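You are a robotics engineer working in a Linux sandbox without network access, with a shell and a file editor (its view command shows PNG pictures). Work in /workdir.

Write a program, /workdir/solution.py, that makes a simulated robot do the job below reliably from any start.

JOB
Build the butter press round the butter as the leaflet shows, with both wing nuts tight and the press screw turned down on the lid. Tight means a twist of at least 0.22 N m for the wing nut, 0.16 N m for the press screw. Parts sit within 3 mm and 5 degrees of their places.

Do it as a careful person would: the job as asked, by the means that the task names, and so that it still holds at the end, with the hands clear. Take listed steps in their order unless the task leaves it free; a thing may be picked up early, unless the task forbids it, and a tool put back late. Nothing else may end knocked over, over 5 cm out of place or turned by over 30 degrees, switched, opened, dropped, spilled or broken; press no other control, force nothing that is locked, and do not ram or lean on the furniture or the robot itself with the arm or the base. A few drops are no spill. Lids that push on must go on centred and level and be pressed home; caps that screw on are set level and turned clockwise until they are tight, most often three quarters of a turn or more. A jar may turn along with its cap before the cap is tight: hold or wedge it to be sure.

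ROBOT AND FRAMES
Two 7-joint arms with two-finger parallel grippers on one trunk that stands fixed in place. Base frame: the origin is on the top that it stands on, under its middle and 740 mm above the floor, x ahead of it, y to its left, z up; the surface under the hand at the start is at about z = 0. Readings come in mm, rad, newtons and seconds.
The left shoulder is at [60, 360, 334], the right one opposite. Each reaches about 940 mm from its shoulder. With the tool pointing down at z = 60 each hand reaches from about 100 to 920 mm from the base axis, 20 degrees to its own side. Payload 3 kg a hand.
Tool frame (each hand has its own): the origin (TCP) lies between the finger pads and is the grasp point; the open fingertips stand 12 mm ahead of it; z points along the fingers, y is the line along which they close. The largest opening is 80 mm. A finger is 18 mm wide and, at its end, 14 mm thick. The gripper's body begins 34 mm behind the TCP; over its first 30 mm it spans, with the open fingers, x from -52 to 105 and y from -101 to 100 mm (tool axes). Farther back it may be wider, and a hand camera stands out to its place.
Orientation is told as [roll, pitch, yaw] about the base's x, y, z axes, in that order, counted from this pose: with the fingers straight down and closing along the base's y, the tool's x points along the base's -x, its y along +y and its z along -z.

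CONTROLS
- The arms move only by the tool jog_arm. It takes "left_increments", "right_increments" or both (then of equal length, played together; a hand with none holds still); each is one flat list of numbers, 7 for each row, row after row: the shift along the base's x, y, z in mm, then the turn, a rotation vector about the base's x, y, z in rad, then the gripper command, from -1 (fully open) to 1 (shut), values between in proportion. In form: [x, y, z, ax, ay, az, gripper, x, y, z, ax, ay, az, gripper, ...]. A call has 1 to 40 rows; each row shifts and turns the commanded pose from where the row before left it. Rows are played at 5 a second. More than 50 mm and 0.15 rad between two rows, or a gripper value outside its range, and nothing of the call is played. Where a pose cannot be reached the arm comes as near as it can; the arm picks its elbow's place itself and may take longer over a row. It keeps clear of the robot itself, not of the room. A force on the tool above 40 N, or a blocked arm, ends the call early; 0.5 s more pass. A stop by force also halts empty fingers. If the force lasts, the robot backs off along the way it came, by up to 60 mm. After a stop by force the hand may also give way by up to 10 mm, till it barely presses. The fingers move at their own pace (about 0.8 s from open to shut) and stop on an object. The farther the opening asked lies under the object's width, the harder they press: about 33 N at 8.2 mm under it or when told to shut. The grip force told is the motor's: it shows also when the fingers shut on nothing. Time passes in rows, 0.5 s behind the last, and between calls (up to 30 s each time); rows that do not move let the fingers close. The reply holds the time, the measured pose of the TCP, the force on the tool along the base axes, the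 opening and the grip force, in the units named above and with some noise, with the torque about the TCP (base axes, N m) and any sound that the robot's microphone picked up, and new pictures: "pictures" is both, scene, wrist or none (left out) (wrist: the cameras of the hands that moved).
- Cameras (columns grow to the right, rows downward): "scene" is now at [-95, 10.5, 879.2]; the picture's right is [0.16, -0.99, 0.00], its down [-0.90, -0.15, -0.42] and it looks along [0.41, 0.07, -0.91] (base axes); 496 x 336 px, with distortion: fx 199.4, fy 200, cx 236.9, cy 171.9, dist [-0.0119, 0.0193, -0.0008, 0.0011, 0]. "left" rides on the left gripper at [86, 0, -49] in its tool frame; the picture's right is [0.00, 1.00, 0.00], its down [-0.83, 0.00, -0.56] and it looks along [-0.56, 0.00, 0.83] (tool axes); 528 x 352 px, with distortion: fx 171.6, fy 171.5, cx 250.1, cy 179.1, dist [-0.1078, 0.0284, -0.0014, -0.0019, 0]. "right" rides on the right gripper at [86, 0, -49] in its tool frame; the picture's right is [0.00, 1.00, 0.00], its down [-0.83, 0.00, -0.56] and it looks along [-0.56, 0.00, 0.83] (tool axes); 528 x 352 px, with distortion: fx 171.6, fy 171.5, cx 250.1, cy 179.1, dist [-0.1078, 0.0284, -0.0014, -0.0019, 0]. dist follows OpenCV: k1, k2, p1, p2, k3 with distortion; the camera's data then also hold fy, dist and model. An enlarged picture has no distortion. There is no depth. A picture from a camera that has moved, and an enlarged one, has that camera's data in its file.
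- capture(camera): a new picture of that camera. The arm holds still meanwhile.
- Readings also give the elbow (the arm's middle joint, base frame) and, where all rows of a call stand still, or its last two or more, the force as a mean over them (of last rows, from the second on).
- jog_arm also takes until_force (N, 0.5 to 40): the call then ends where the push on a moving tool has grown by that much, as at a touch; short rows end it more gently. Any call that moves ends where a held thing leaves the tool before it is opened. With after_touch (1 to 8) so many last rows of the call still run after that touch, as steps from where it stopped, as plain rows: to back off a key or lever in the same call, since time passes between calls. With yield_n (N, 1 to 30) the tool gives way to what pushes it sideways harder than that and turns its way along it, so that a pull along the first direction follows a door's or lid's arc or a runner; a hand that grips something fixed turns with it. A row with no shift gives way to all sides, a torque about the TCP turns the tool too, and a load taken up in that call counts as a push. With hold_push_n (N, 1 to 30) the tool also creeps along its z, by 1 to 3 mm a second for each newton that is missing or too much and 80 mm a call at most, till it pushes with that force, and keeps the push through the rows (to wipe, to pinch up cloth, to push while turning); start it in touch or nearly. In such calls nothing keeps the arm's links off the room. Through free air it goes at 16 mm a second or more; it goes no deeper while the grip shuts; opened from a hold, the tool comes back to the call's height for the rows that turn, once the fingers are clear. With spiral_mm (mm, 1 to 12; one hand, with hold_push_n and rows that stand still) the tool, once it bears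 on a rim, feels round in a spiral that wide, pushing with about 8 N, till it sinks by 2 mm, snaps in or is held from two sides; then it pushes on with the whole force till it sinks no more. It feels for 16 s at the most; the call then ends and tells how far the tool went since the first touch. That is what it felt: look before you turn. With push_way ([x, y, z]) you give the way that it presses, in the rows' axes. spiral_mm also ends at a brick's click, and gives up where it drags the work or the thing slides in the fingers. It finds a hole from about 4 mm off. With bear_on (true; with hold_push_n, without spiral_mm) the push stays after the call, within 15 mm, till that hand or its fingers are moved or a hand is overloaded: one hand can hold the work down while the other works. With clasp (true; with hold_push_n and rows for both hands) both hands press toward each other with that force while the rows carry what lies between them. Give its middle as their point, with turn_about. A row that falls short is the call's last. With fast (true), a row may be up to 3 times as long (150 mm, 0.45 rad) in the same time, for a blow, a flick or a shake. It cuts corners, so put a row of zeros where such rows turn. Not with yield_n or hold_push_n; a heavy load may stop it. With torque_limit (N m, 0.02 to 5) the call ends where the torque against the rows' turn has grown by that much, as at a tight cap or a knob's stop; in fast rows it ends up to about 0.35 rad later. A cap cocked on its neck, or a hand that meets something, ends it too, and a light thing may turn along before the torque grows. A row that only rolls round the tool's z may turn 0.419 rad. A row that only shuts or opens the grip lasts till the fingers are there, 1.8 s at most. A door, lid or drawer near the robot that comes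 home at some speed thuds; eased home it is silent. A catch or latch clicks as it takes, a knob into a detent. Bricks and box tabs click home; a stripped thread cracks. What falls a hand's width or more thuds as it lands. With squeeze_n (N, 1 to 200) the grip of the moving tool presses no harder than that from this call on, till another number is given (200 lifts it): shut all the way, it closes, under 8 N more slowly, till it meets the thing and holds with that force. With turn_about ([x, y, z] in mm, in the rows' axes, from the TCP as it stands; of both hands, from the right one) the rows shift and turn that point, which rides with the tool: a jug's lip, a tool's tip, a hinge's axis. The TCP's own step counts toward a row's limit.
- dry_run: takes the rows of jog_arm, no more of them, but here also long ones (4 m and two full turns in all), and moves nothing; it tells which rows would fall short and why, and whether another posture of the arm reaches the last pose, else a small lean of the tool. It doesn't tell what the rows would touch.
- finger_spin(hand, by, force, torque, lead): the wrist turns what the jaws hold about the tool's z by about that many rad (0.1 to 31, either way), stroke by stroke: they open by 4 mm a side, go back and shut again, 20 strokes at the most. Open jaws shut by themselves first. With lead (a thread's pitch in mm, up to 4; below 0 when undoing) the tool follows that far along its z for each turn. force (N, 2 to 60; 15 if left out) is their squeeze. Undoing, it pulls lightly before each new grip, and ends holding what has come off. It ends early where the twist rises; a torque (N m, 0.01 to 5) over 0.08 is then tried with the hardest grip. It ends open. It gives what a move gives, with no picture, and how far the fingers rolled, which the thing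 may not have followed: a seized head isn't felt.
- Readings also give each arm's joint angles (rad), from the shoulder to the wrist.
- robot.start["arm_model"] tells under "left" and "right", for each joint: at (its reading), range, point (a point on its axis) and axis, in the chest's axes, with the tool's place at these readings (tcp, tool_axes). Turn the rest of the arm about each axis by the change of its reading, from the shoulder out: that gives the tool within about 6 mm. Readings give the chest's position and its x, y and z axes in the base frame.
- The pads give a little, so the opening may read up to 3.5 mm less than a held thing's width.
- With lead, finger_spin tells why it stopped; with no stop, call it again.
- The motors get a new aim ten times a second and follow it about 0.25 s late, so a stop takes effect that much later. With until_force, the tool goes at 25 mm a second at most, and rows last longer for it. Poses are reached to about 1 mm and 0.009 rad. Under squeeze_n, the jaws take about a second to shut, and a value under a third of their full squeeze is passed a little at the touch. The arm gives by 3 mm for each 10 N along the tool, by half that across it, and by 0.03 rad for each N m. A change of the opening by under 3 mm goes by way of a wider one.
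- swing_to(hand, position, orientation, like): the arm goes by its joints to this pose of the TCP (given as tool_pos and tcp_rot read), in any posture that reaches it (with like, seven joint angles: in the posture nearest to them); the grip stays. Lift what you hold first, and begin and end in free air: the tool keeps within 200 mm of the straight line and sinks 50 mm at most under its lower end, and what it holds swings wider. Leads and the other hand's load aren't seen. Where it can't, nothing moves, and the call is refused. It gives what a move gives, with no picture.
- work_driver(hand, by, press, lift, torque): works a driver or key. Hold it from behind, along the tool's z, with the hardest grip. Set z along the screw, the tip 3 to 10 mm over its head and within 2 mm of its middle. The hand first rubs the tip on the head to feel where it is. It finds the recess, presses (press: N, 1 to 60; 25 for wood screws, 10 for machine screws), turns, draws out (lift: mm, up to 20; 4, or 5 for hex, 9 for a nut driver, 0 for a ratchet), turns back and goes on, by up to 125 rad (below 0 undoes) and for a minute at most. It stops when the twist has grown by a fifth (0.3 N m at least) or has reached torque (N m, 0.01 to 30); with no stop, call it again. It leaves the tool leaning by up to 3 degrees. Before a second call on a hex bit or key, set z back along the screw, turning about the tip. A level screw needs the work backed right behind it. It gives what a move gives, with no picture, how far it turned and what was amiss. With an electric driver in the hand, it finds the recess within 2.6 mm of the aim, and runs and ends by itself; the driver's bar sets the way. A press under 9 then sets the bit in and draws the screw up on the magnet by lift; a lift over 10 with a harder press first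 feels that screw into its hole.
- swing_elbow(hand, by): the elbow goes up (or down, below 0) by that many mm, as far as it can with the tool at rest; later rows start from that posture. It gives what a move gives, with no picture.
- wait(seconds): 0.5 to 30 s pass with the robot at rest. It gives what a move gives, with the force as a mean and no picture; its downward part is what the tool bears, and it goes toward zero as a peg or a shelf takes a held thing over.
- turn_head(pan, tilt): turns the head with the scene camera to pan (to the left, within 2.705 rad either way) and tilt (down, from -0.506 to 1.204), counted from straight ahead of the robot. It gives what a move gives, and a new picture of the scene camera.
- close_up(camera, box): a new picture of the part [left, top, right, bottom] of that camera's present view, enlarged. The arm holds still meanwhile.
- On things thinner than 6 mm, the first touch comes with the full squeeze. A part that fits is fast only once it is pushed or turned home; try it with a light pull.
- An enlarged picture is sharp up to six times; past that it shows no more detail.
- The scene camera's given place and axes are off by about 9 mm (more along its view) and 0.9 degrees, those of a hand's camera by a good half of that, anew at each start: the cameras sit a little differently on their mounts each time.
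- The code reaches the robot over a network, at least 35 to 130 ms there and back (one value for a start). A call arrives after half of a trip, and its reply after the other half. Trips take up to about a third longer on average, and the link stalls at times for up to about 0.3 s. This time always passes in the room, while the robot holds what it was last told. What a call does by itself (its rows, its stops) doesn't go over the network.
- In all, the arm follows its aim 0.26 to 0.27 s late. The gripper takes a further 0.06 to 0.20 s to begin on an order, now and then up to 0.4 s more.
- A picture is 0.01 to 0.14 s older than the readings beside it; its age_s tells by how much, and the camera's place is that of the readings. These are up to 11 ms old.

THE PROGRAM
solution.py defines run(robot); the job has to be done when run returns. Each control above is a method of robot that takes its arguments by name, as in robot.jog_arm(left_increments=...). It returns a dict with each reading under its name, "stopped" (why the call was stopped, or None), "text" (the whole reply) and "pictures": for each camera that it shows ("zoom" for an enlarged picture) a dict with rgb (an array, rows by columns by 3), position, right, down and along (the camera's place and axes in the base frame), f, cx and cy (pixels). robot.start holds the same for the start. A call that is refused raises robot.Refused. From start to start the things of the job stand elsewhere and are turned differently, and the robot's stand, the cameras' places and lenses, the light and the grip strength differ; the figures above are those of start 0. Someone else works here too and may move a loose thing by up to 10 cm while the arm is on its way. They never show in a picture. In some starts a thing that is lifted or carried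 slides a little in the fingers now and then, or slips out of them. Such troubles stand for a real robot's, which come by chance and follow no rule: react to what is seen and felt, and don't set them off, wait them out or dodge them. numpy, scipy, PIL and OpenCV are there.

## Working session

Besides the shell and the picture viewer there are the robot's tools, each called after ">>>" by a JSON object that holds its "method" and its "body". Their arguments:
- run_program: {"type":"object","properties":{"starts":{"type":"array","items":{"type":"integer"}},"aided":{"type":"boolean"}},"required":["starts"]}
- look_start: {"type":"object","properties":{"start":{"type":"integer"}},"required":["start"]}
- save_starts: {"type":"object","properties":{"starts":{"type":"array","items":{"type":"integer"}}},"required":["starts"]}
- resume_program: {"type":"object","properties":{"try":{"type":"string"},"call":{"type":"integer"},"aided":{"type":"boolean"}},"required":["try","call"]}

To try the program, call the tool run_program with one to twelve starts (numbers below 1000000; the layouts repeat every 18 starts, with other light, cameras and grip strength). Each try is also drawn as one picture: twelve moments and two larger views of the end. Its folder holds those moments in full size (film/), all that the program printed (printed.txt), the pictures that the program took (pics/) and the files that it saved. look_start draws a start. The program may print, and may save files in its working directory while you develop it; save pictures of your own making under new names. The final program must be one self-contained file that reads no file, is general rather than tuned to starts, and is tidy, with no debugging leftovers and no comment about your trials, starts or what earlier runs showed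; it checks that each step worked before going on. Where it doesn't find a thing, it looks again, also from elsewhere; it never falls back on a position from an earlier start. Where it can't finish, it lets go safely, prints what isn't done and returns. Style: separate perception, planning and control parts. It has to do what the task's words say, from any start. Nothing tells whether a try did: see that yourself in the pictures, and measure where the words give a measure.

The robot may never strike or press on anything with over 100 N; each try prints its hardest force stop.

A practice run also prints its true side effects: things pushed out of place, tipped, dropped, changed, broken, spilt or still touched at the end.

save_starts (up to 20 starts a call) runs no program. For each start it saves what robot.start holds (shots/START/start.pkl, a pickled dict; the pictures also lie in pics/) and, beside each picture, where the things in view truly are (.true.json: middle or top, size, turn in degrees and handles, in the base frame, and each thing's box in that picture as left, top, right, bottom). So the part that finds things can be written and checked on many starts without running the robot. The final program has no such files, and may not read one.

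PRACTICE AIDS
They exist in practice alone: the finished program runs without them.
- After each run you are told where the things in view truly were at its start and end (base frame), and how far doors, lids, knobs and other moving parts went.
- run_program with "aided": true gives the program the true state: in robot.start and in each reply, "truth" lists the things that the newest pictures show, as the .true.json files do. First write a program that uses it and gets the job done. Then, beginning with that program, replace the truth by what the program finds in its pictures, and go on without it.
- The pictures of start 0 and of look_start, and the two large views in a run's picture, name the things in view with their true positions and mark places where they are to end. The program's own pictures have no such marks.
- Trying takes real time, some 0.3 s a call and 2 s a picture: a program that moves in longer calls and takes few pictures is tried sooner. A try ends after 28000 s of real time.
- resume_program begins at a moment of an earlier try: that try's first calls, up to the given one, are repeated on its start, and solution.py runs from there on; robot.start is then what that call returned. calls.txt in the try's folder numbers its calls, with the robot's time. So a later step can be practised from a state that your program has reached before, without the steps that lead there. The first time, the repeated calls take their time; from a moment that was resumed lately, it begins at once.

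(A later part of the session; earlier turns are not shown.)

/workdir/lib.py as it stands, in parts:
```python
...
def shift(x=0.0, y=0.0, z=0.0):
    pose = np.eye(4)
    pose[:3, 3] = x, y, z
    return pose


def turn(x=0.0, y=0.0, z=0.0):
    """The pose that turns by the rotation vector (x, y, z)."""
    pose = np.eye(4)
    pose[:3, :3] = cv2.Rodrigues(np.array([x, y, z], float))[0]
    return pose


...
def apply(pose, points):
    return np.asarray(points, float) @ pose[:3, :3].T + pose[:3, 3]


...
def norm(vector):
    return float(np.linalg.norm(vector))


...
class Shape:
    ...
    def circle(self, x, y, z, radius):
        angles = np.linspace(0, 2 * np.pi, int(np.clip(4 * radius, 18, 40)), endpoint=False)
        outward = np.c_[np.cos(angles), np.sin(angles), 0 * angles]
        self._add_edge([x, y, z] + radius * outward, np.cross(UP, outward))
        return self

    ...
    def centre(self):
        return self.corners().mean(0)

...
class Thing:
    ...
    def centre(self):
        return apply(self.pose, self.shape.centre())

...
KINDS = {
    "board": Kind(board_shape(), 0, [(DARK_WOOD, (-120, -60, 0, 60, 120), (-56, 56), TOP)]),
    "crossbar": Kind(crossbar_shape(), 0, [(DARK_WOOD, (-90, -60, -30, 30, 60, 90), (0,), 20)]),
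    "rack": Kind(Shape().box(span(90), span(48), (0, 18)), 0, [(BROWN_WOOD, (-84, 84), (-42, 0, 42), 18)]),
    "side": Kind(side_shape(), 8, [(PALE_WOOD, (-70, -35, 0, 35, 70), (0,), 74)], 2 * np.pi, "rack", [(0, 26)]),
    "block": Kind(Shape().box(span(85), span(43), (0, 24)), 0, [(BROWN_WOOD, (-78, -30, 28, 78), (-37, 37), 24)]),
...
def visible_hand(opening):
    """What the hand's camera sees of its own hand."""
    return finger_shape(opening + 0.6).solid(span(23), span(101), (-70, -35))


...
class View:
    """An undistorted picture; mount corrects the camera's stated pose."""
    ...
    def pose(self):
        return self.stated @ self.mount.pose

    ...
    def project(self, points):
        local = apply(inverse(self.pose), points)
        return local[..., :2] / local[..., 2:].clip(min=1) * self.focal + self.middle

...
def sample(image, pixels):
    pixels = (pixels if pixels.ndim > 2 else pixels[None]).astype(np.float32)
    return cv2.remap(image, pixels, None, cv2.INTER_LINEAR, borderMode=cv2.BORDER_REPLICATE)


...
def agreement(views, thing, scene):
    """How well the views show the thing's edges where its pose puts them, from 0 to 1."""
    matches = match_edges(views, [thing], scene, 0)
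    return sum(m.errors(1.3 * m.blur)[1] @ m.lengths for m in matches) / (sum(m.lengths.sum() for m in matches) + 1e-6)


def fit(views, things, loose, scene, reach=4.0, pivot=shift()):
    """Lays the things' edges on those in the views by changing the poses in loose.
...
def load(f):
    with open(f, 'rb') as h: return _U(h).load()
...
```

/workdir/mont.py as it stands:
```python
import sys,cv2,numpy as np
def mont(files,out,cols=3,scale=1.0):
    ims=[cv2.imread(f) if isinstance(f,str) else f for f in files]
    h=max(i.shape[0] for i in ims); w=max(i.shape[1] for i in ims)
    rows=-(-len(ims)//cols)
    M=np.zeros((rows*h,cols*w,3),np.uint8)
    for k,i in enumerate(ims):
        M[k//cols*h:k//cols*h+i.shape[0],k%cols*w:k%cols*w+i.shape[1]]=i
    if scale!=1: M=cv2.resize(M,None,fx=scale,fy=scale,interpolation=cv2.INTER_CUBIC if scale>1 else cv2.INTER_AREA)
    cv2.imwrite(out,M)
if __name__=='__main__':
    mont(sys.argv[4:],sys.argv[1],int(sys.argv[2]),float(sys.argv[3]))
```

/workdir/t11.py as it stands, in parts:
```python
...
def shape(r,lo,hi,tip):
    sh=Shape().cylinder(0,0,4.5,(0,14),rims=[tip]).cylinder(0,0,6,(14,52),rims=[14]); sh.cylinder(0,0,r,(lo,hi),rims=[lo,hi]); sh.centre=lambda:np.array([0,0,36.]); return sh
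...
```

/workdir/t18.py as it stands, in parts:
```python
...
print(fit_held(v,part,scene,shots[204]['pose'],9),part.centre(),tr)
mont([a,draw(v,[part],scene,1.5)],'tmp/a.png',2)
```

>>> {"method": "run_program", "body": {"starts": [1,3,5,8,9,13], "aided": true}}

```text
start 1: the program ran to its end; ended at 626 s after 365 calls; force stops 0; side effects: press butter was dropped, not set down; press side0 was dropped, not set down; press plate was dropped, not set down; press clamp1 was dropped, not set down; press side1 was dropped, not set down; picture: runs/031_start1/film.png
truly, at the start (base frame, mm): press board middle [292.0, 46.0, 79.0], turned -82.0 degrees; pattern plate middle [327.0, 257.0, 9.0], turned -110.0 degrees; butter block middle [295.0, 459.0, 24.0], turned -84.0 degrees; long mould side middle [419.0, 395.0, 45.0], turned -95.0 degrees; short mould end middle [444.0, -122.0, 40.0], turned -80.0 degrees; brass clamp middle [280.0, -141.0, 18.0], turned -92.0 degrees; long mould side middle [471.0, 391.0, 45.0], turned -95.0 degrees; short mould end middle [454.0, -181.0, 40.0], turned -80.0 degrees; brass clamp middle [234.0, -178.0, 18.0], turned -98.0 degrees; pressing lid middle [346.0, -229.0, 17.0], turned -85.0 degrees; crossbar middle [496.0, 72.0, 11.0], turned -90.0 degrees; wing nut middle [148.0, -194.0, 11.0], turned -110.0 degrees; wing nut middle [366.0, -328.0, 11.0], turned -74.0 degrees; press screw middle [464.0, -239.0, 44.0], turned -80.0 degrees; leaflet middle [638.0, 70.0, 133.0], turned -90.0 degrees; grooved block middle [445.0, 393.0, 9.0], turned -95.0 degrees
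truly, at the end (base frame, mm): press board middle [292.0, 46.0, 79.0], turned -82.0 degrees; pattern plate middle [303.0, 186.0, 34.0], turned -74.0 degrees; butter block middle [298.0, 329.0, 20.0], turned -176.0 degrees; long mould side middle [419.0, 397.0, 45.0], turned -95.0 degrees; short mould end middle [445.0, -122.0, 40.0], turned -80.0 degrees; brass clamp middle [274.0, -174.0, 18.0], turned 108.0 degrees; long mould side middle [461.0, 386.0, 50.0], turned -95.0 degrees; short mould end middle [347.0, -6.0, 60.0], turned -81.0 degrees; brass clamp middle [71.0, 10.0, 7.0], turned -64.0 degrees; pressing lid middle [376.0, -224.0, 17.0], turned -85.0 degrees; crossbar middle [496.0, 72.0, 11.0], turned -90.0 degrees; wing nut middle [174.0, -168.0, 11.0], turned -100.0 degrees; wing nut middle [369.0, -304.0, 11.0], turned -47.0 degrees; press screw middle [469.0, -322.0, 15.0], turned -12.0 degrees; butter dish middle [295.0, 459.0, 5.0], turned -84.0 degrees; grooved block middle [445.0, 394.0, 9.0], turned -95.0 degrees

start 3: the program ran to its end; ended at 586 s after 314 calls; force stops 0; side effects: press side0 was dropped, not set down; press clamp1 was dropped, not set down; press screw was dropped, not set down; press butter was dropped, not set down; picture: runs/031_start3/film.png
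truly, at the start (base frame, mm): press board middle [322.0, 84.0, 79.0], turned -92.0 degrees; pattern plate middle [196.0, 185.0, 9.0], turned -91.0 degrees; butter block middle [276.0, 466.0, 24.0], turned -86.0 degrees; long mould side middle [417.0, 386.0, 45.0], turned -111.0 degrees; short mould end middle [450.0, -156.0, 40.0], turned -92.0 degrees; brass clamp middle [179.0, -101.0, 18.0], turned -78.0 degrees; long mould side middle [465.0, 367.0, 45.0], turned -111.0 degrees; short mould end middle [448.0, -216.0, 40.0], turned -92.0 degrees; brass clamp middle [188.0, -186.0, 18.0], turned -55.0 degrees; pressing lid middle [329.0, -291.0, 17.0], turned -104.0 degrees; crossbar middle [493.0, 60.0, 11.0], turned -91.0 degrees; wing nut middle [196.0, -260.0, 11.0], turned -119.0 degrees; wing nut middle [249.0, -316.0, 11.0], turned -79.0 degrees; press screw middle [447.0, -274.0, 44.0], turned -92.0 degrees; grooved block middle [441.0, 376.0, 9.0], turned -111.0 degrees; leaflet middle [629.0, 13.0, 133.0], turned -89.0 degrees
truly, at the end (base frame, mm): press board middle [322.0, 84.0, 79.0], turned -92.0 degrees; pattern plate middle [197.0, 186.0, 9.0], turned -92.0 degrees; butter block middle [294.0, 462.0, 27.0], turned -101.0 degrees; long mould side middle [158.0, -24.0, 7.0], turned 75.0 degrees; short mould end middle [419.0, -104.0, 32.0], turned -92.0 degrees; brass clamp middle [181.0, -111.0, 7.0], turned 97.0 degrees; long mould side middle [473.0, 365.0, 45.0], turned -111.0 degrees; short mould end middle [349.0, -207.0, 32.0], turned -127.0 degrees; brass clamp middle [176.0, -194.0, 18.0], turned -54.0 degrees; pressing lid middle [332.0, -285.0, 17.0], turned -98.0 degrees; crossbar middle [493.0, 60.0, 11.0], turned -91.0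 degrees; wing nut middle [224.0, -211.0, 11.0], turned -117.0 degrees; wing nut middle [249.0, -316.0, 11.0], turned -79.0 degrees; press screw middle [271.0, -92.0, 15.0], turned 143.0 degrees; butter dish middle [276.0, 466.0, 5.0], turned -86.0 degrees

start 5: the program ran to its end; ended at 547 s after 308 calls; force stops 0; side effects: press side0 was dropped, not set down; press follower was dropped, not set down; press plate was dropped, not set down; press screw was dropped, not set down; press clamp0 was dropped, not set down; press side1 was dropped, not set down; picture: runs/031_start5/film.png
truly, at the start (base frame, mm): press board middle [309.0, 49.0, 79.0], turned -75.0 degrees; pattern plate middle [319.0, 280.0, 9.0], turned -92.0 degrees; butter block middle [275.0, 438.0, 24.0], turned -127.0 degrees; long mould side middle [427.0, 372.0, 45.0], turned -79.0 degrees; short mould end middle [473.0, -170.0, 40.0], turned -99.0 degrees; brass clamp middle [259.0, -121.0, 18.0], turned -84.0 degrees; long mould side middle [478.0, 381.0, 45.0], turned -79.0 degrees; short mould end middle [463.0, -229.0, 40.0], turned -99.0 degrees; brass clamp middle [290.0, -185.0, 18.0], turned -95.0 degrees; pressing lid middle [325.0, -303.0, 17.0], turned -76.0 degrees; crossbar middle [462.0, 98.0, 11.0], turned -83.0 degrees; wing nut middle [201.0, -203.0, 11.0], turned -86.0 degrees; wing nut middle [215.0, -337.0, 11.0], turned -104.0 degrees; press screw middle [454.0, -286.0, 44.0], turned -99.0 degrees; grooved block middle [453.0, 376.0, 9.0], turned -79.0 degrees; leaflet middle [633.0, 65.0, 133.0], turned -90.0 degrees
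truly, at the end (base frame, mm): press board middle [309.0, 49.0, 79.0], turned -75.0 degrees; pattern plate middle [325.0, 343.0, 14.0], turned 168.0 degrees; butter block middle [275.0, 439.0, 24.0], turned -127.0 degrees; long mould side middle [372.0, 343.0, 28.0], turned -81.0 degrees; short mould end middle [470.0, -192.0, 31.0], turned -77.0 degrees; brass clamp middle [260.0, -111.0, 17.0], turned -85.0 degrees; long mould side middle [396.0, 203.0, 28.0], turned -96.0 degrees; short mould end middle [480.0, -1.0, 52.0], turned -81.0 degrees; brass clamp middle [292.0, 22.0, 46.0], turned -81.0 degrees; pressing lid middle [322.0, -277.0, 17.0], turned -75.0 degrees; crossbar middle [462.0, 98.0, 11.0], turned -83.0 degrees; wing nut middle [272.0, -127.0, 11.0], turned -82.0 degrees; wing nut middle [215.0, -337.0, 11.0], turned -104.0 degrees; press screw middle [353.0, -173.0, 36.0], turned -93.0 degrees

start 8: the program ran to its end; ended at 592 s after 325 calls; force stops 0; side effects: press side1 was dropped, not set down; press butter was dropped, not set down; press follower was dropped, not set down; press clamp0 was dropped, not set down; press plate was dropped, not set down; press screw was dropped, not set down; picture: runs/031_start8/film.png
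truly, at the start (base frame, mm): press board middle [328.0, 73.0, 79.0], turned -94.0 degrees; pattern plate middle [160.0, 188.0, 9.0], turned -97.0 degrees; butter block middle [320.0, 437.0, 24.0], turned -69.0 degrees; long mould side middle [437.0, 345.0, 45.0], turned -86.0 degrees; short mould end middle [453.0, -178.0, 40.0], turned -87.0 degrees; brass clamp middle [191.0, -117.0, 18.0], turned -70.0 degrees; long mould side middle [489.0, 349.0, 45.0], turned -86.0 degrees; short mould end middle [457.0, -237.0, 40.0], turned -87.0 degrees; brass clamp middle [330.0, -115.0, 18.0], turned -101.0 degrees; pressing lid middle [334.0, -201.0, 17.0], turned -93.0 degrees; crossbar middle [476.0, -2.0, 11.0], turned -77.0 degrees; wing nut middle [144.0, -248.0, 11.0], turned -66.0 degrees; wing nut middle [244.0, -320.0, 11.0], turned -121.0 degrees; press screw middle [460.0, -295.0, 44.0], turned -87.0 degrees; grooved block middle [463.0, 347.0, 9.0], turned -86.0 degrees; leaflet middle [638.0, 70.0, 133.0], turned -90.0 degrees
truly, at the end (base frame, mm): press board middle [328.0, 73.0, 79.0], turned -94.0 degrees; pattern plate middle [211.0, 173.0, 9.0], turned -141.0 degrees; butter block middle [408.0, -26.0, 46.0], turned -93.0 degrees; long mould side middle [437.0, 344.0, 45.0], turned -86.0 degrees; short mould end middle [401.0, -95.0, 16.0], turned -64.0 degrees; brass clamp middle [252.0, -81.0, 7.0], turned 76.0 degrees; long mould side middle [211.0, 109.0, 30.0], turned -10.0 degrees; short mould end middle [413.0, -140.0, 22.0], turned -64.0 degrees; brass clamp middle [324.0, -48.0, 46.0], turned -92.0 degrees; pressing lid middle [335.0, -203.0, 17.0], turned -94.0 degrees; crossbar middle [480.0, -2.0, 11.0], turned -76.0 degrees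; wing nut middle [144.0, -248.0, 11.0], turned -66.0 degrees; wing nut middle [293.0, -217.0, 11.0], turned -118.0 degrees; press screw middle [443.0, 2.0, 21.0], turned -176.0 degrees

start 9: the program ran to its end; ended at 590 s after 352 calls; force stops 0; side effects: press side0 was dropped, not set down; press clamp0 was dropped, not set down; press screw was dropped, not set down; press butter was dropped, not set down; press plate was dropped, not set down; press side1 was dropped, not set down; picture: runs/031_start9/film.png
truly, at the start (base frame, mm): press board middle [328.0, 64.0, 79.0], turned -84.0 degrees; pattern plate middle [269.0, 327.0, 9.0], turned -116.0 degrees; butter block middle [255.0, 477.0, 24.0], turned -112.0 degrees; long mould side middle [435.0, 385.0, 45.0], turned -61.0 degrees; short mould end middle [463.0, -197.0, 40.0], turned -78.0 degrees; brass clamp middle [180.0, -98.0, 18.0], turned -88.0 degrees; long mould side middle [481.0, 410.0, 45.0], turned -61.0 degrees; short mould end middle [476.0, -255.0, 40.0], turned -78.0 degrees; brass clamp middle [341.0, -195.0, 18.0], turned -83.0 degrees; pressing lid middle [353.0, -286.0, 17.0], turned -91.0 degrees; crossbar middle [477.0, -3.0, 11.0], turned -98.0 degrees; wing nut middle [217.0, -234.0, 11.0], turned -103.0 degrees; wing nut middle [276.0, -277.0, 11.0], turned -102.0 degrees; press screw middle [488.0, -312.0, 44.0], turned -78.0 degrees; grooved block middle [458.0, 398.0, 9.0], turned -61.0 degrees; leaflet middle [638.0, 70.0, 133.0], turned -90.0 degrees
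truly, at the end (base frame, mm): press board middle [328.0, 64.0, 79.0], turned -84.0 degrees; pattern plate middle [328.0, 68.0, 35.0], turned -83.0 degrees; butter block middle [285.0, 340.0, 20.0], turned -168.0 degrees; long mould side middle [427.0, 382.0, 45.0], turned -61.0 degrees; short mould end middle [395.0, -46.0, 60.0], turned -79.0 degrees; brass clamp middle [198.0, -95.0, 18.0], turned -84.0 degrees; long mould side middle [496.0, 452.0, 21.0], turned -62.0 degrees; short mould end middle [477.0, -255.0, 40.0], turned -78.0 degrees; brass clamp middle [341.0, -195.0, 18.0], turned -83.0 degrees; pressing lid middle [368.0, -282.0, 17.0], turned -91.0 degrees; crossbar middle [477.0, -3.0, 11.0], turned -98.0 degrees; wing nut middle [219.0, -231.0, 11.0], turned -105.0 degrees; wing nut middle [264.0, -272.0, 9.0], turned -105.0 degrees; press screw middle [489.0, -312.0, 44.0], turned -77.0 degrees; butter dish middle [255.0, 477.0, 5.0], turned -112.0 degrees; grooved block middle [457.0, 398.0, 9.0], turned -61.0 degrees

start 13: the program ran to its end; ended at 647 s after 355 calls; force stops 0; side effects: press plate was dropped, not set down; press follower was dropped, not set down; press butter was dropped, not set down; press side1 was dropped, not set down; press side0 was dropped, not set down; press screw was dropped, not set down; picture: runs/031_start13/film.png
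truly, at the start (base frame, mm): press board middle [342.0, 79.0, 79.0], turned -92.0 degrees; pattern plate middle [162.0, 211.0, 9.0], turned -105.0 degrees; butter block middle [275.0, 442.0, 24.0], turned -100.0 degrees; long mould side middle [432.0, 398.0, 45.0], turned -100.0 degrees; short mould end middle [448.0, -178.0, 40.0], turned -88.0 degrees; brass clamp middle [194.0, -95.0, 18.0], turned -93.0 degrees; long mould side middle [483.0, 388.0, 45.0], turned -100.0 degrees; short mould end middle [451.0, -238.0, 40.0], turned -88.0 degrees; brass clamp middle [229.0, -165.0, 18.0], turned -108.0 degrees; pressing lid middle [340.0, -311.0, 17.0], turned -109.0 degrees; crossbar middle [492.0, 35.0, 11.0], turned -97.0 degrees; wing nut middle [203.0, -238.0, 11.0], turned -88.0 degrees; wing nut middle [260.0, -325.0, 11.0], turned -115.0 degrees; press screw middle [453.0, -296.0, 44.0], turned -88.0 degrees; leaflet middle [638.0, 70.0, 133.0], turned -90.0 degrees; grooved block middle [457.0, 393.0, 9.0], turned -100.0 degrees
truly, at the end (base frame, mm): press board middle [342.0, 79.0, 79.0], turned -92.0 degrees; pattern plate middle [169.0, 209.0, 9.0], turned -107.0 degrees; butter block middle [326.0, 257.0, 20.0], turned 171.0 degrees; long mould side middle [405.0, 319.0, 55.0], turned -98.0 degrees; short mould end middle [402.0, -90.0, 7.0], turned -25.0 degrees; brass clamp middle [134.0, 45.0, 18.0], turned -96.0 degrees; long mould side middle [532.0, 395.0, 18.0], turned -100.0 degrees; short mould end middle [450.0, -238.0, 40.0], turned -88.0 degrees; brass clamp middle [230.0, -170.0, 7.0], turned 71.0 degrees; pressing lid middle [347.0, -258.0, 20.0], turned 42.0 degrees; crossbar middle [492.0, 35.0, 11.0], turned -97.0 degrees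; wing nut middle [293.0, -105.0, 11.0], turned -65.0 degrees; wing nut middle [312.0, -188.0, 11.0], turned -86.0 degrees; press screw middle [443.0, -267.0, 60.0], turned -89.0 degrees; butter dish middle [275.0, 442.0, 5.0], turned -100.0 degrees; grooved block middle [458.0, 393.0, 9.0], turned -100.0 degrees
```

```bash
cd /workdir && for s in 1 3 5 8 9 13; do grep -E " (DROP|lost|noplan|TROUBLE) " runs/031_start$s/log.txt | cut -c13-200 | sed "s/^/$s /; s/\.[0-9]*//g"; done | sort -k3,3 -s
```

```text
1 DROP butter [302 184 217] [291 458 4] [298 329 20] [92 48 40] -176 180 v355 v358 v361 v365
3 DROP butter [303 422 220] [273 465 4] [294 462 27] [92 48 40] -101 5 v304 v307 v310 v314
5 noplan butter
8 DROP butter [400 -0 198] [319 436 4] [408 -26 46] [92 48 40] -93 35 v313 v319 v322 v325
9 DROP butter [287 280 220] [256 477 4] [285 340 20] [92 48 40] -168 0 v342 v345 v348 v352
13 DROP butter [323 226 220] [278 442 4] [326 257 20] [92 48 40] 171 0 v346 v349 v352 v355
1 DROP clamp [277 6 228] [234 -177 -0] [71 10 7] [13 99 36] -64 90 v188 v191 v194 v200
1 DROP clamp [264 -139 205] [280 -141 0] [280 -191 16] [13 99 36] 108 125 v220 v227 v230 v233
3 DROP clamp [214 -159 226] [188 -185 -0] [181 -111 7] [13 99 36] 97 90 v198 v201 v204 v207
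3 noplan clamp
5 DROP clamp [305 23 227] [290 -185 -0] [292 22 46] [13 99 36] -81 0 v176 v179 v182 v185
5 DROP clamp [267 -87 227] [259 -121 -0] [261 -122 18] [13 99 36] -84 0 v205 v212 v215 v218
8 DROP clamp [215 -104 225] [190 -116 -0] [252 -81 7] [13 99 36] 76 90 v180 v183 v186 v189
8 DROP clamp [347 2 204] [330 -115 -0] [325 -51 46] [13 99 36] -97 0 v204 v207 v210 v213
9 DROP clamp [357 -193 168] [341 -194 0] [341 -195 18] [13 99 36] -83 0 v178 v181 v184 v187
9 DROP clamp [205 -93 225] [180 -97 -0] [198 -95 18] [13 99 36] -84 0 v202 v205 v208 v211
13 DROP clamp [244 -169 225] [230 -166 -0] [230 -170 7] [13 99 36] 71 90 v176 v179 v182 v185
13 DROP clamp [323 87 185] [194 -95 0] [134 45 18] [13 99 36] -96 180 v199 v207 v210 v213
1 noplan crossbar
3 noplan crossbar
5 noplan crossbar
8 noplan crossbar
9 noplan crossbar
13 noplan crossbar
1 DROP end [319 65 172] [455 -181 8] [347 -6 60] [13 64 64] -81 0 v136 v139 v142 v145
1 DROP end [455 -113 191] [444 -122 8] [445 -123 40] [13 64 64] -80 0 v162 v165 v168 v171
3 DROP end [380 -22 172] [450 -155 8] [429 -102 32] [13 64 64] -91 0 v142 v145 v148 v151
3 DROP end [431 -209 251] [448 -215 8] [349 -207 32] [13 64 64] -127 180 v172 v178 v181 v184
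5 DROP end [434 -133 190] [472 -170 8] [470 -193 34] [13 64 64] -100 77 v128 v131 v134 v137
5 DROP end [399 -0 170] [461 -237 8] [480 -1 52] [13 64 64] -81 90 v152 v155 v158 v161
8 DROP end [387 -76 252] [456 -236 8] [414 -144 25] [13 64 64] -66 47 v133 v136 v139 v142
8 DROP end [385 31 170] [454 -183 8] [401 -91 15] [13 64 64] -63 74 v157 v160 v163 v166
9 DROP end [495 -250 250] [476 -254 8] [476 -255 40] [13 64 64] -78 0 v131 v134 v137 v140
9 DROP end [382 33 209] [463 -196 8] [395 -46 60] [13 64 64] -79 0 v154 v157 v160 v163
13 DROP end [458 -221 249] [451 -238 8] [450 -238 40] [13 64 64] -88 0 v130 v133 v136 v139
13 DROP end [393 33 170] [449 -178 8] [402 -90 7] [13 64 64] -25 90 v153 v156 v159 v162
1 DROP lid [362 -198 150] [348 -232 -0] [377 -225 17] [98 53 34] -85 0 v248 v251 v254 v257
3 DROP lid [330 -289 211] [329 -290 0] [332 -285 17] [98 53 34] -98 0 v222 v225 v228 v231
5 DROP lid [321 -234 211] [325 -303 -0] [322 -277 17] [98 53 34] -75 0 v238 v245 v248 v251
8 DROP lid [333 -194 211] [334 -200 -0] [335 -203 17] [98 53 34] -94 0 v227 v230 v233 v236
9 DROP lid [361 -283 204] [352 -285 0] [368 -282 17] [98 53 34] -91 0 v226 v229 v232 v235
13 DROP lid [341 -7 212] [340 -310 0] [347 -258 20] [98 53 34] 42 126 v232 v235 v238 v241
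1 DROP nut [199 -148 201] [148 -193 0] [174 -168 11] [42 17 23] -100 0 v276 v283 v286 v289
1 DROP nut [353 -248 199] [366 -328 -0] [372 -301 11] [42 17 23] -70 0 v304 v307 v310 v313
3 DROP nut [234 -167 200] [196 -259 -0] [224 -211 11] [42 17 23] -117 0 v250 v257 v260 v263
3 noplan nut
5 DROP nut [318 -75 202] [201 -202 0] [272 -127 11] [42 17 23] -82 0 v271 v278 v281 v284
5 noplan nut
8 DROP nut [299 -139 200] [243 -319 0] [293 -217 11] [42 17 23] -118 0 v256 v263 v266 v269
8 noplan nut
9 DROP nut [222 -228 169] [216 -234 0] [219 -231 11] [42 17 23] -105 0 v253 v260 v266 v269
9 DROP nut [283 -275 176] [275 -277 0] [264 -272 9] [42 17 23] -105 90 v290 v296 v299 v302
13 DROP nut [323 -129 200] [259 -324 0] [312 -188 11] [42 17 23] -86 0 v260 v267 v270 v273
13 DROP nut [326 -49 199] [203 -238 0] [293 -105 11] [42 17 23] -65 0 v292 v299 v302 v305
1 DROP plate [299 109 199] [327 257 0] [307 186 34] [98 53 18] -56 35 v57 v64 v67 v70
3 DROP plate [203 191 160] [197 185 0] [197 186 9] [98 53 18] -92 0 v55 v62 v65 v68
5 DROP plate [318 138 200] [319 279 -0] [356 242 22] [98 53 18] -141 148 v54 v57 v60 v63
8 DROP plate [210 146 158] [159 188 0] [209 168 9] [98 53 18] -133 0 v55 v62 v65 v68
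9 DROP plate [326 84 187] [269 327 0] [328 68 35] [98 53 18] -83 4 v54 v61 v64 v67
13 DROP plate [170 182 159] [161 210 0] [169 209 9] [98 53 18] -107 0 v54 v61 v64 v67
1 DROP screw [455 -222 224] [464 -239 8] [469 -322 15] [42 41 72] -12 72 v328 v331 v334 v337
3 DROP screw [366 -38 223] [448 -273 8] [271 -92 15] [42 41 72] 143 72 v277 v280 v283 v286
5 DROP screw [402 -170 243] [454 -284 8] [353 -173 36] [42 41 72] -93 180 v299 v302 v305 v308
8 DROP screw [380 -74 223] [461 -295 8] [434 10 15] [42 41 72] 170 72 v283 v286 v289 v292
9 DROP screw [483 -298 223] [489 -311 8] [489 -312 44] [42 41 72] -77 3 v316 v319 v322 v325
13 DROP screw [427 -213 224] [454 -296 8] [443 -267 60] [42 41 72] -89 0 v319 v322 v325 v328
1 DROP side [405 365 266] [419 395 8] [419 397 45] [156 14 74] -95 0 v85 v88 v91 v94
1 DROP side [463 379 266] [470 390 8] [461 386 50] [156 14 74] -95 17 v109 v112 v115 v118
3 DROP side [294 102 267] [417 385 8] [158 -24 7] [156 14 74] 75 90 v83 v90 v93 v96
3 DROP side [464 366 250] [466 366 8] [473 365 45] [156 14 74] -111 15 v115 v118 v121 v124
5 DROP side [339 147 267] [477 381 8] [397 204 28] [156 14 74] -96 97 v78 v81 v84 v87
5 DROP side [388 289 264] [426 371 8] [372 343 28] [156 14 74] -81 87 v102 v105 v108 v111
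8 DROP side [303 90 267] [488 349 8] [211 109 30] [156 14 74] -10 101 v82 v85 v88 v91
8 DROP side [435 345 260] [436 345 8] [437 344 45] [156 14 74] -86 0 v107 v110 v113 v116
9 DROP side [453 358 267] [480 410 8] [496 451 21] [156 14 74] -62 113 v83 v86 v89 v92
9 DROP side [434 385 267] [435 385 8] [427 382 45] [156 14 74] -61 15 v106 v109 v112 v115
13 DROP side [370 238 267] [431 397 8] [404 319 55] [156 14 74] -98 0 v81 v84 v87 v90
13 DROP side [482 382 268] [483 387 8] [532 395 18] [156 14 74] -100 107 v104 v107 v110 v113
```

```bash
cd /workdir && cat > drops.py <<'E'
from dv import *
import glob,re
def drop_cases(pattern='031_*'):
    out=[]
    for d in sorted(glob.glob('/workdir/runs/'+pattern)):
        shots,recs=load(d+'/views.pkl')
        for l in open(d+'/log.txt'):
            if ' DROP ' in l:
                name=l.split()[3]; br=[np.array(x.split(),float) for x in re.findall(r'\[([^\]]*)\]',l)]
                rest=l.rsplit(']',1)[1].split(); nums=[int(x[1:]) for x in rest[2:]]
                rec=[r for r in recs if r[0]=='DROP' and r[1]==nums[0]][0]
                views=[View(shots[n]['pic'],Thing('m',None,shots[n]['mount']),[Thing('f',visible_hand(shots[n]['width']),shots[n]['pose'])]) for n in nums]
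                scene=rec[2][:-1]
                for t in scene:
                    if t.kind: t.kind=KINDS[t.name]; t.shape=t.kind.shape
                out.append(dict(id=d.split('start')[1]+':'+str(nums[0]),name=name,at=br[0],centre=br[2],yaw=float(rest[0]),tilt=float(rest[1]),views=views,scene=scene))
    return out
def crop(v,p,r,size=260):
    c=v.project(np.array(p,float)); h=r*v.focal/norm(v.eye-p)
    M=np.array([[size/2/h,0,size/2-c[0]*size/2/h],[0,size/2/h,size/2-c[1]*size/2/h]])
    return cv2.warpAffine(((v.image[...,::-1]/255).clip(0,1)**.75*255).astype(np.uint8),M,(size,size),flags=cv2.INTER_CUBIC),M
E
cat > tmp/p1.py <<'E'
from drops import *
C=[c for c in drop_cases() if c['tilt'] not in (0,) and c['name'] in ('side','end','plate','butter','lid')]
ims=[]
for c in C:
    im,_=crop(c['views'][2],c['centre'],{'side':110}.get(c['name'],80),300); cv2.putText(im,f"{c['id']} {c['name']} {c['tilt']:.0f}",(3,14),0,.5,(0,0,255),1); ims.append(im)
while len(ims)%6: ims.append(ims[0]*0)
cv2.imwrite('tmp/a.png',np.vstack([np.hstack(ims[i:i+6]) for i in range(0,len(ims),6)]))
E
./py tmp/p1.py
```

```text
(no output)
```

View /workdir/tmp/a.png

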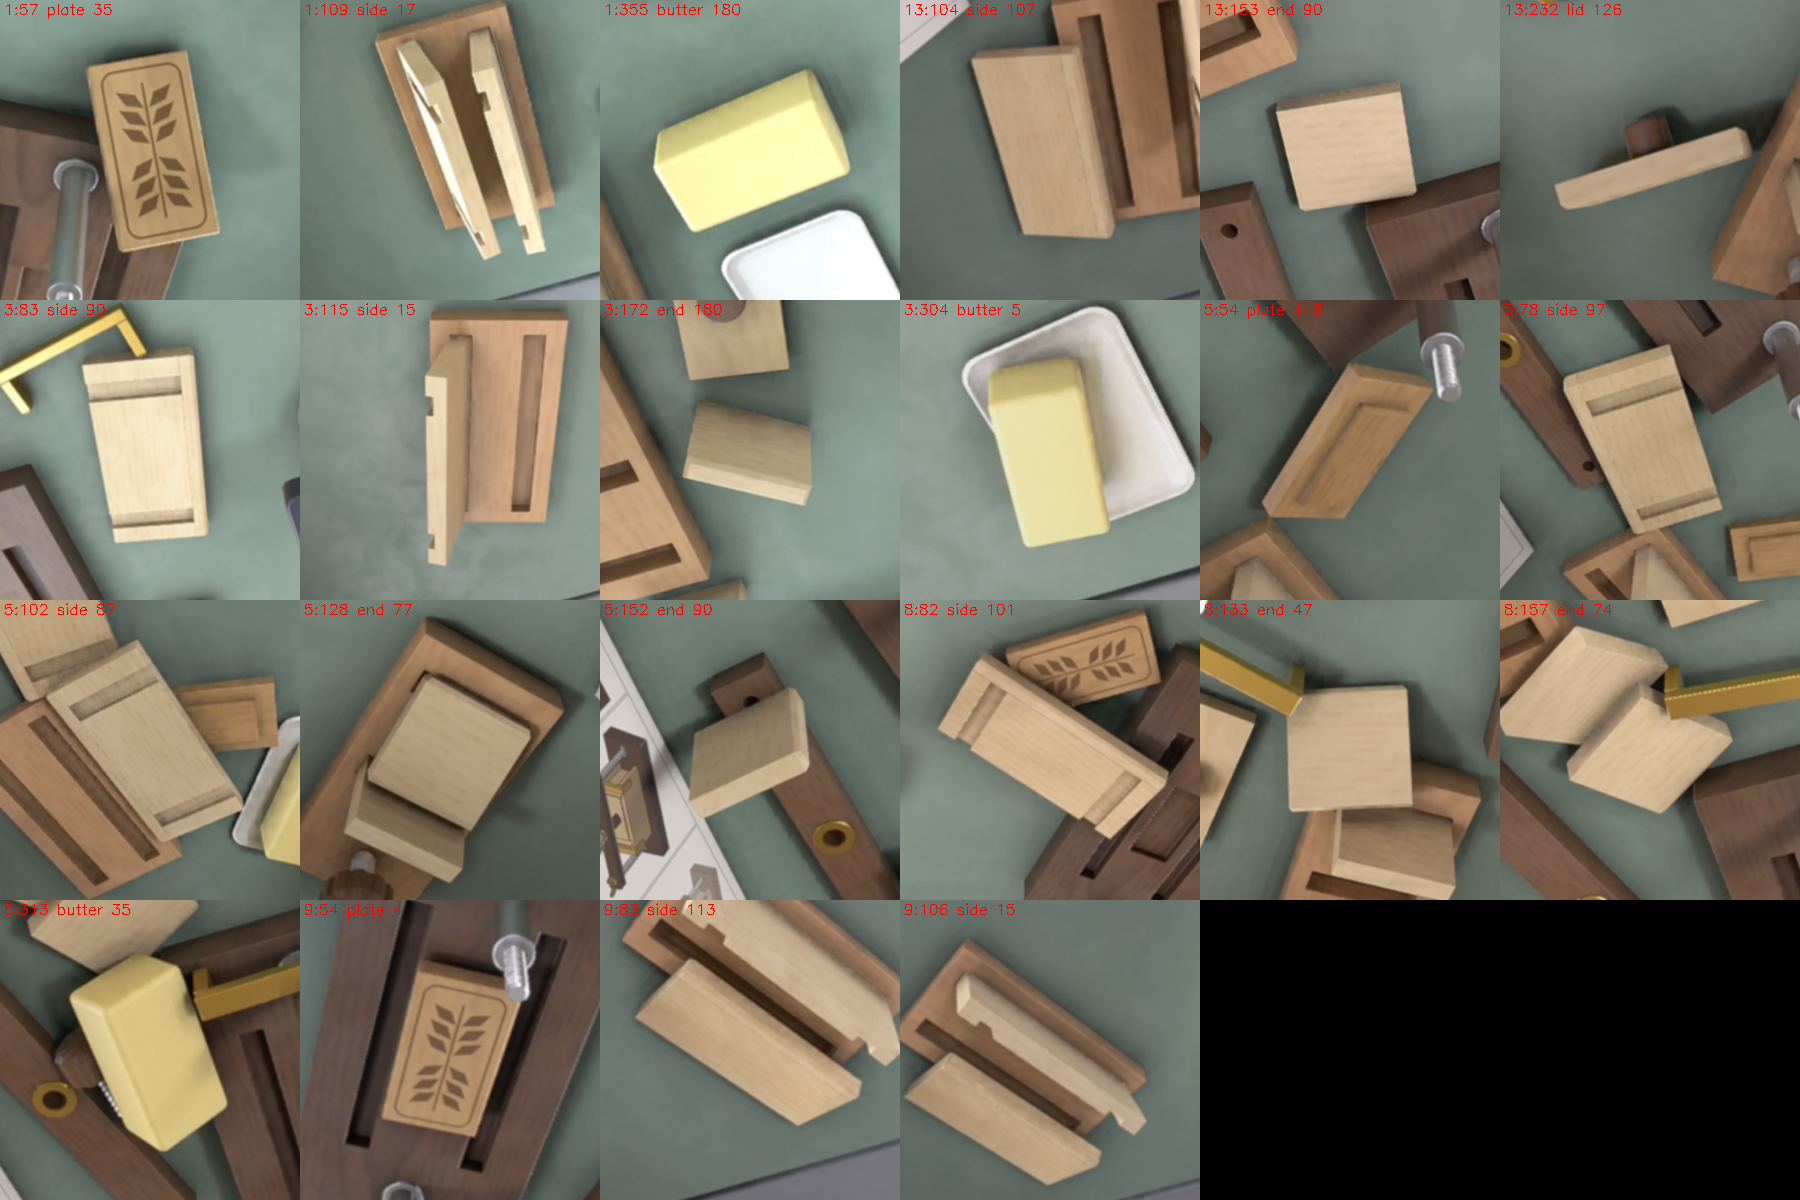

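```bash
cd /workdir && cat > tmp/p1.py <<'E'
from drops import *
A=drop_cases(); pickle.dump(1,open('tmp/x','wb'))
C=[c for c in A if c['tilt'] not in (0,) and c['name'] in ('clamp','nut','screw')]
ims=[]
for c in C+[c for c in A if c['id'] in ('13:153','3:83','3:172')]:
  for k in ((1,2,3) if c['name'] in('nut',) else (1,2) if c['name'] in ('end',) else (1,)):
    im,_=crop(c['views'][k],c['centre'],{'side':85,'nut':30}.get(c['name'],56),300); cv2.putText(im,f"{c['id']} {c['name']} {c['tilt']:.0f}",(3,14),0,.5,(0,0,255),1); ims.append(im)
while len(ims)%5: ims.append(ims[0]*0)
cv2.imwrite('tmp/a.png',np.vstack([np.hstack(ims[i:i+5]) for i in range(0,len(ims),5)]))
E
./py tmp/p1.py
```

```text
(no output)
```

View /workdir/tmp/a.png

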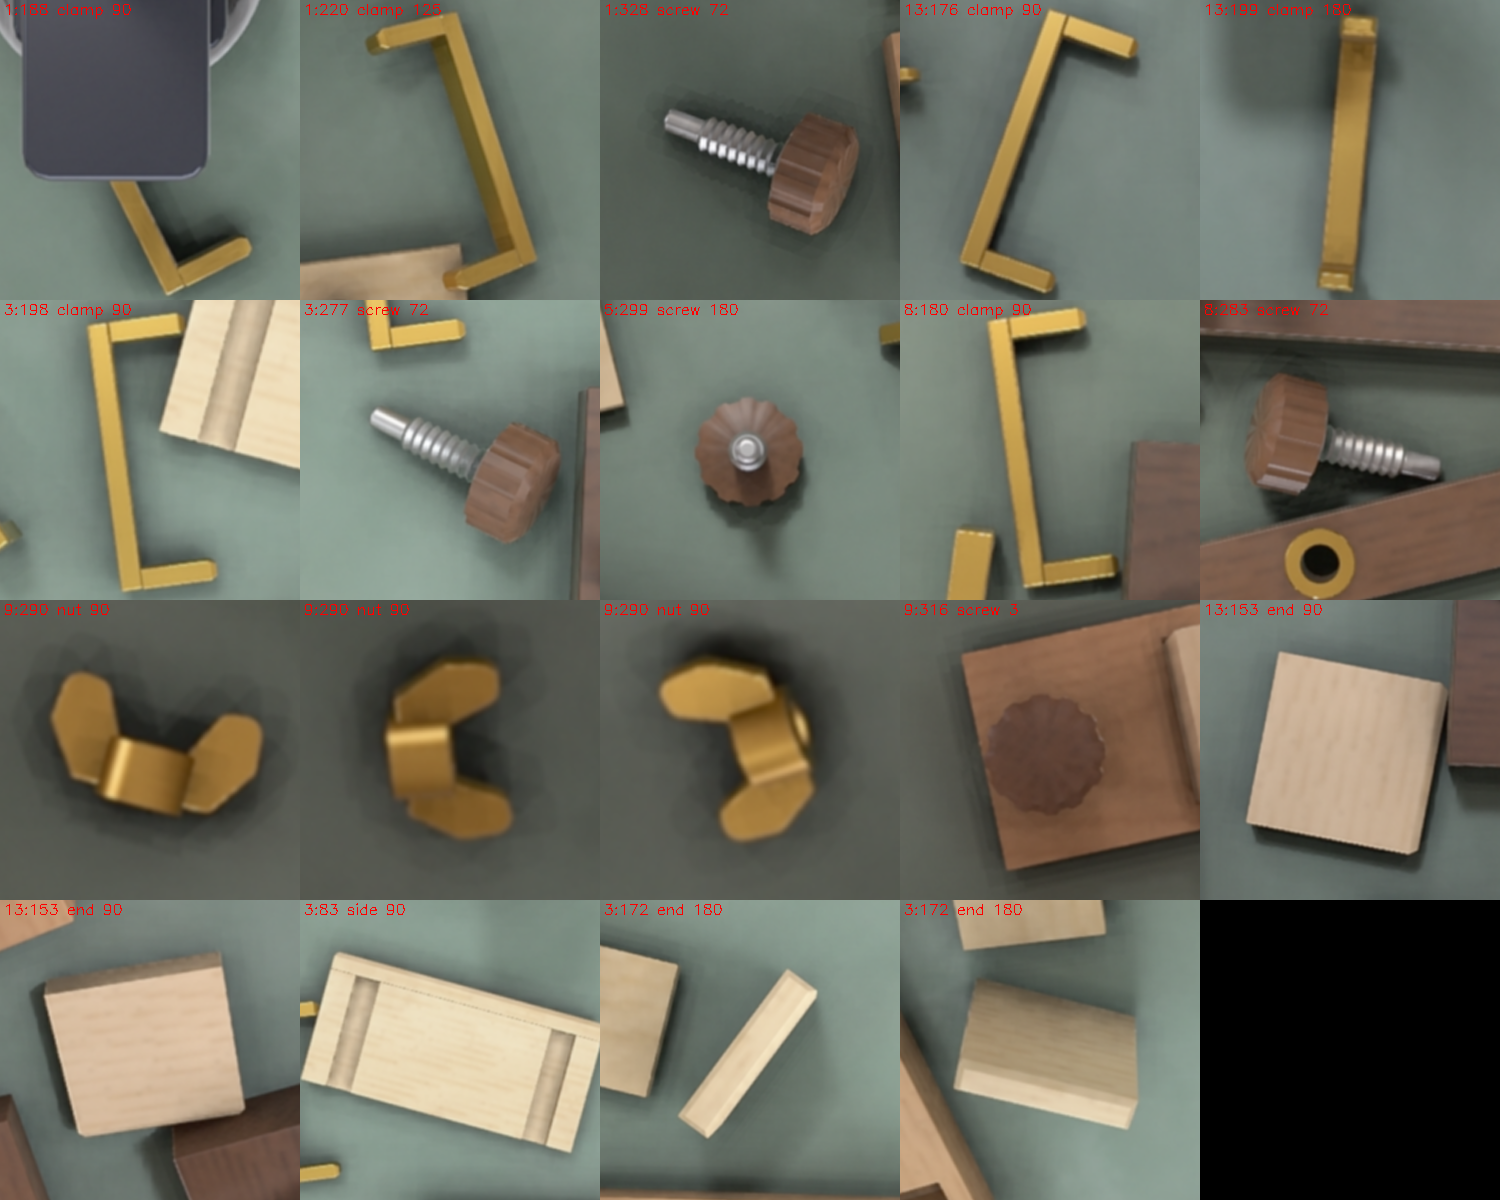

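```bash
cd /workdir && cat > tmp/p1.py <<'E'
from drops import *
A={c['id']+c['name']:c for c in drop_cases()}
FREE=np.array([5,5,5,.1,.1,.1])
ims=[]
for key,plane,r,zc in (('9:290nut',('y',2),30,11),('13:153end',('x',6.5),42,32),('3:83side',('y',7),85,37),('13:176clamp',('x',6.5),56,18),('3:277screw',('y',0),42,36),('5:54plate',('z',0),56,0)):
    c=A[key]; k=KINDS[c['name']]; best=None
    for ax in range(2):
      for sg in (1,-1):
        for flip in (0,np.pi,np.pi/2,-np.pi/2):
            v=np.zeros(3); v[ax]=sg*np.radians(c['tilt'])
            t=Thing(c['name'],k.shape,shift(*c['centre'])@turn(z=np.radians(c['yaw'])+flip)@turn(*v)@shift(*-k.shape.centre()),k)
            fit(c['views'][1:],[t],{t:FREE},[],pivot=shift(*k.shape.centre())); s=agreement(c['views'][1:],t,[])
            if best is None or s>best[0]: best=s,t
    s,t=best; print(key,round(s,2),(t.centre()-c['centre']).round(1),np.degrees(np.arccos(t.pose[2,2])).round())
    v=c['views'][1]; g=np.linspace(-r,r,600); U,W=np.meshgrid(g,zc-g); i='xyz'.index(plane[0]); d=plane[1]*np.sign(t.pose[2,i])+0*U
    P=np.dstack([d,U,W] if i==0 else [U,d,W] if i==1 else [U,W,d])
    im=((sample(v.image,v.project(apply(t.pose,P)))[...,::-1]/255).clip(0,1)**.9*255).astype(np.uint8).copy()
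    st=5 if r<45 else 10
    for a in np.arange(-100,101,st):
        for b in np.arange(-100,131,st):
            cv2.circle(im,(int((a+r)/2/r*599),int((zc-b+r)/2/r*599)),2 if a==0 or b==0 else 1,(0,0,255) if a==0 or b==0 else (255,0,0),-1)
    ims.append(im)
cv2.imwrite('tmp/a.png',np.vstack([np.hstack(ims[:3]),np.hstack(ims[3:])]))
E
./py tmp/p1.py
```

```text
9:290nut 0.52 [ 0.7 -0.   2.7] 89.0
13:153end 0.83 [ 1.  -0.6 -0.6] 90.0
3:83side 0.87 [0.7 1.3 0.2] 91.0
13:176clamp 0.81 [ 0.5  0.1 -0.4] 90.0
3:277screw 0.57 [ 0.8  0.7 -1.5] 68.0
5:54plate 0.8 [ 0.2 -0.3 -0.5] 147.0
```

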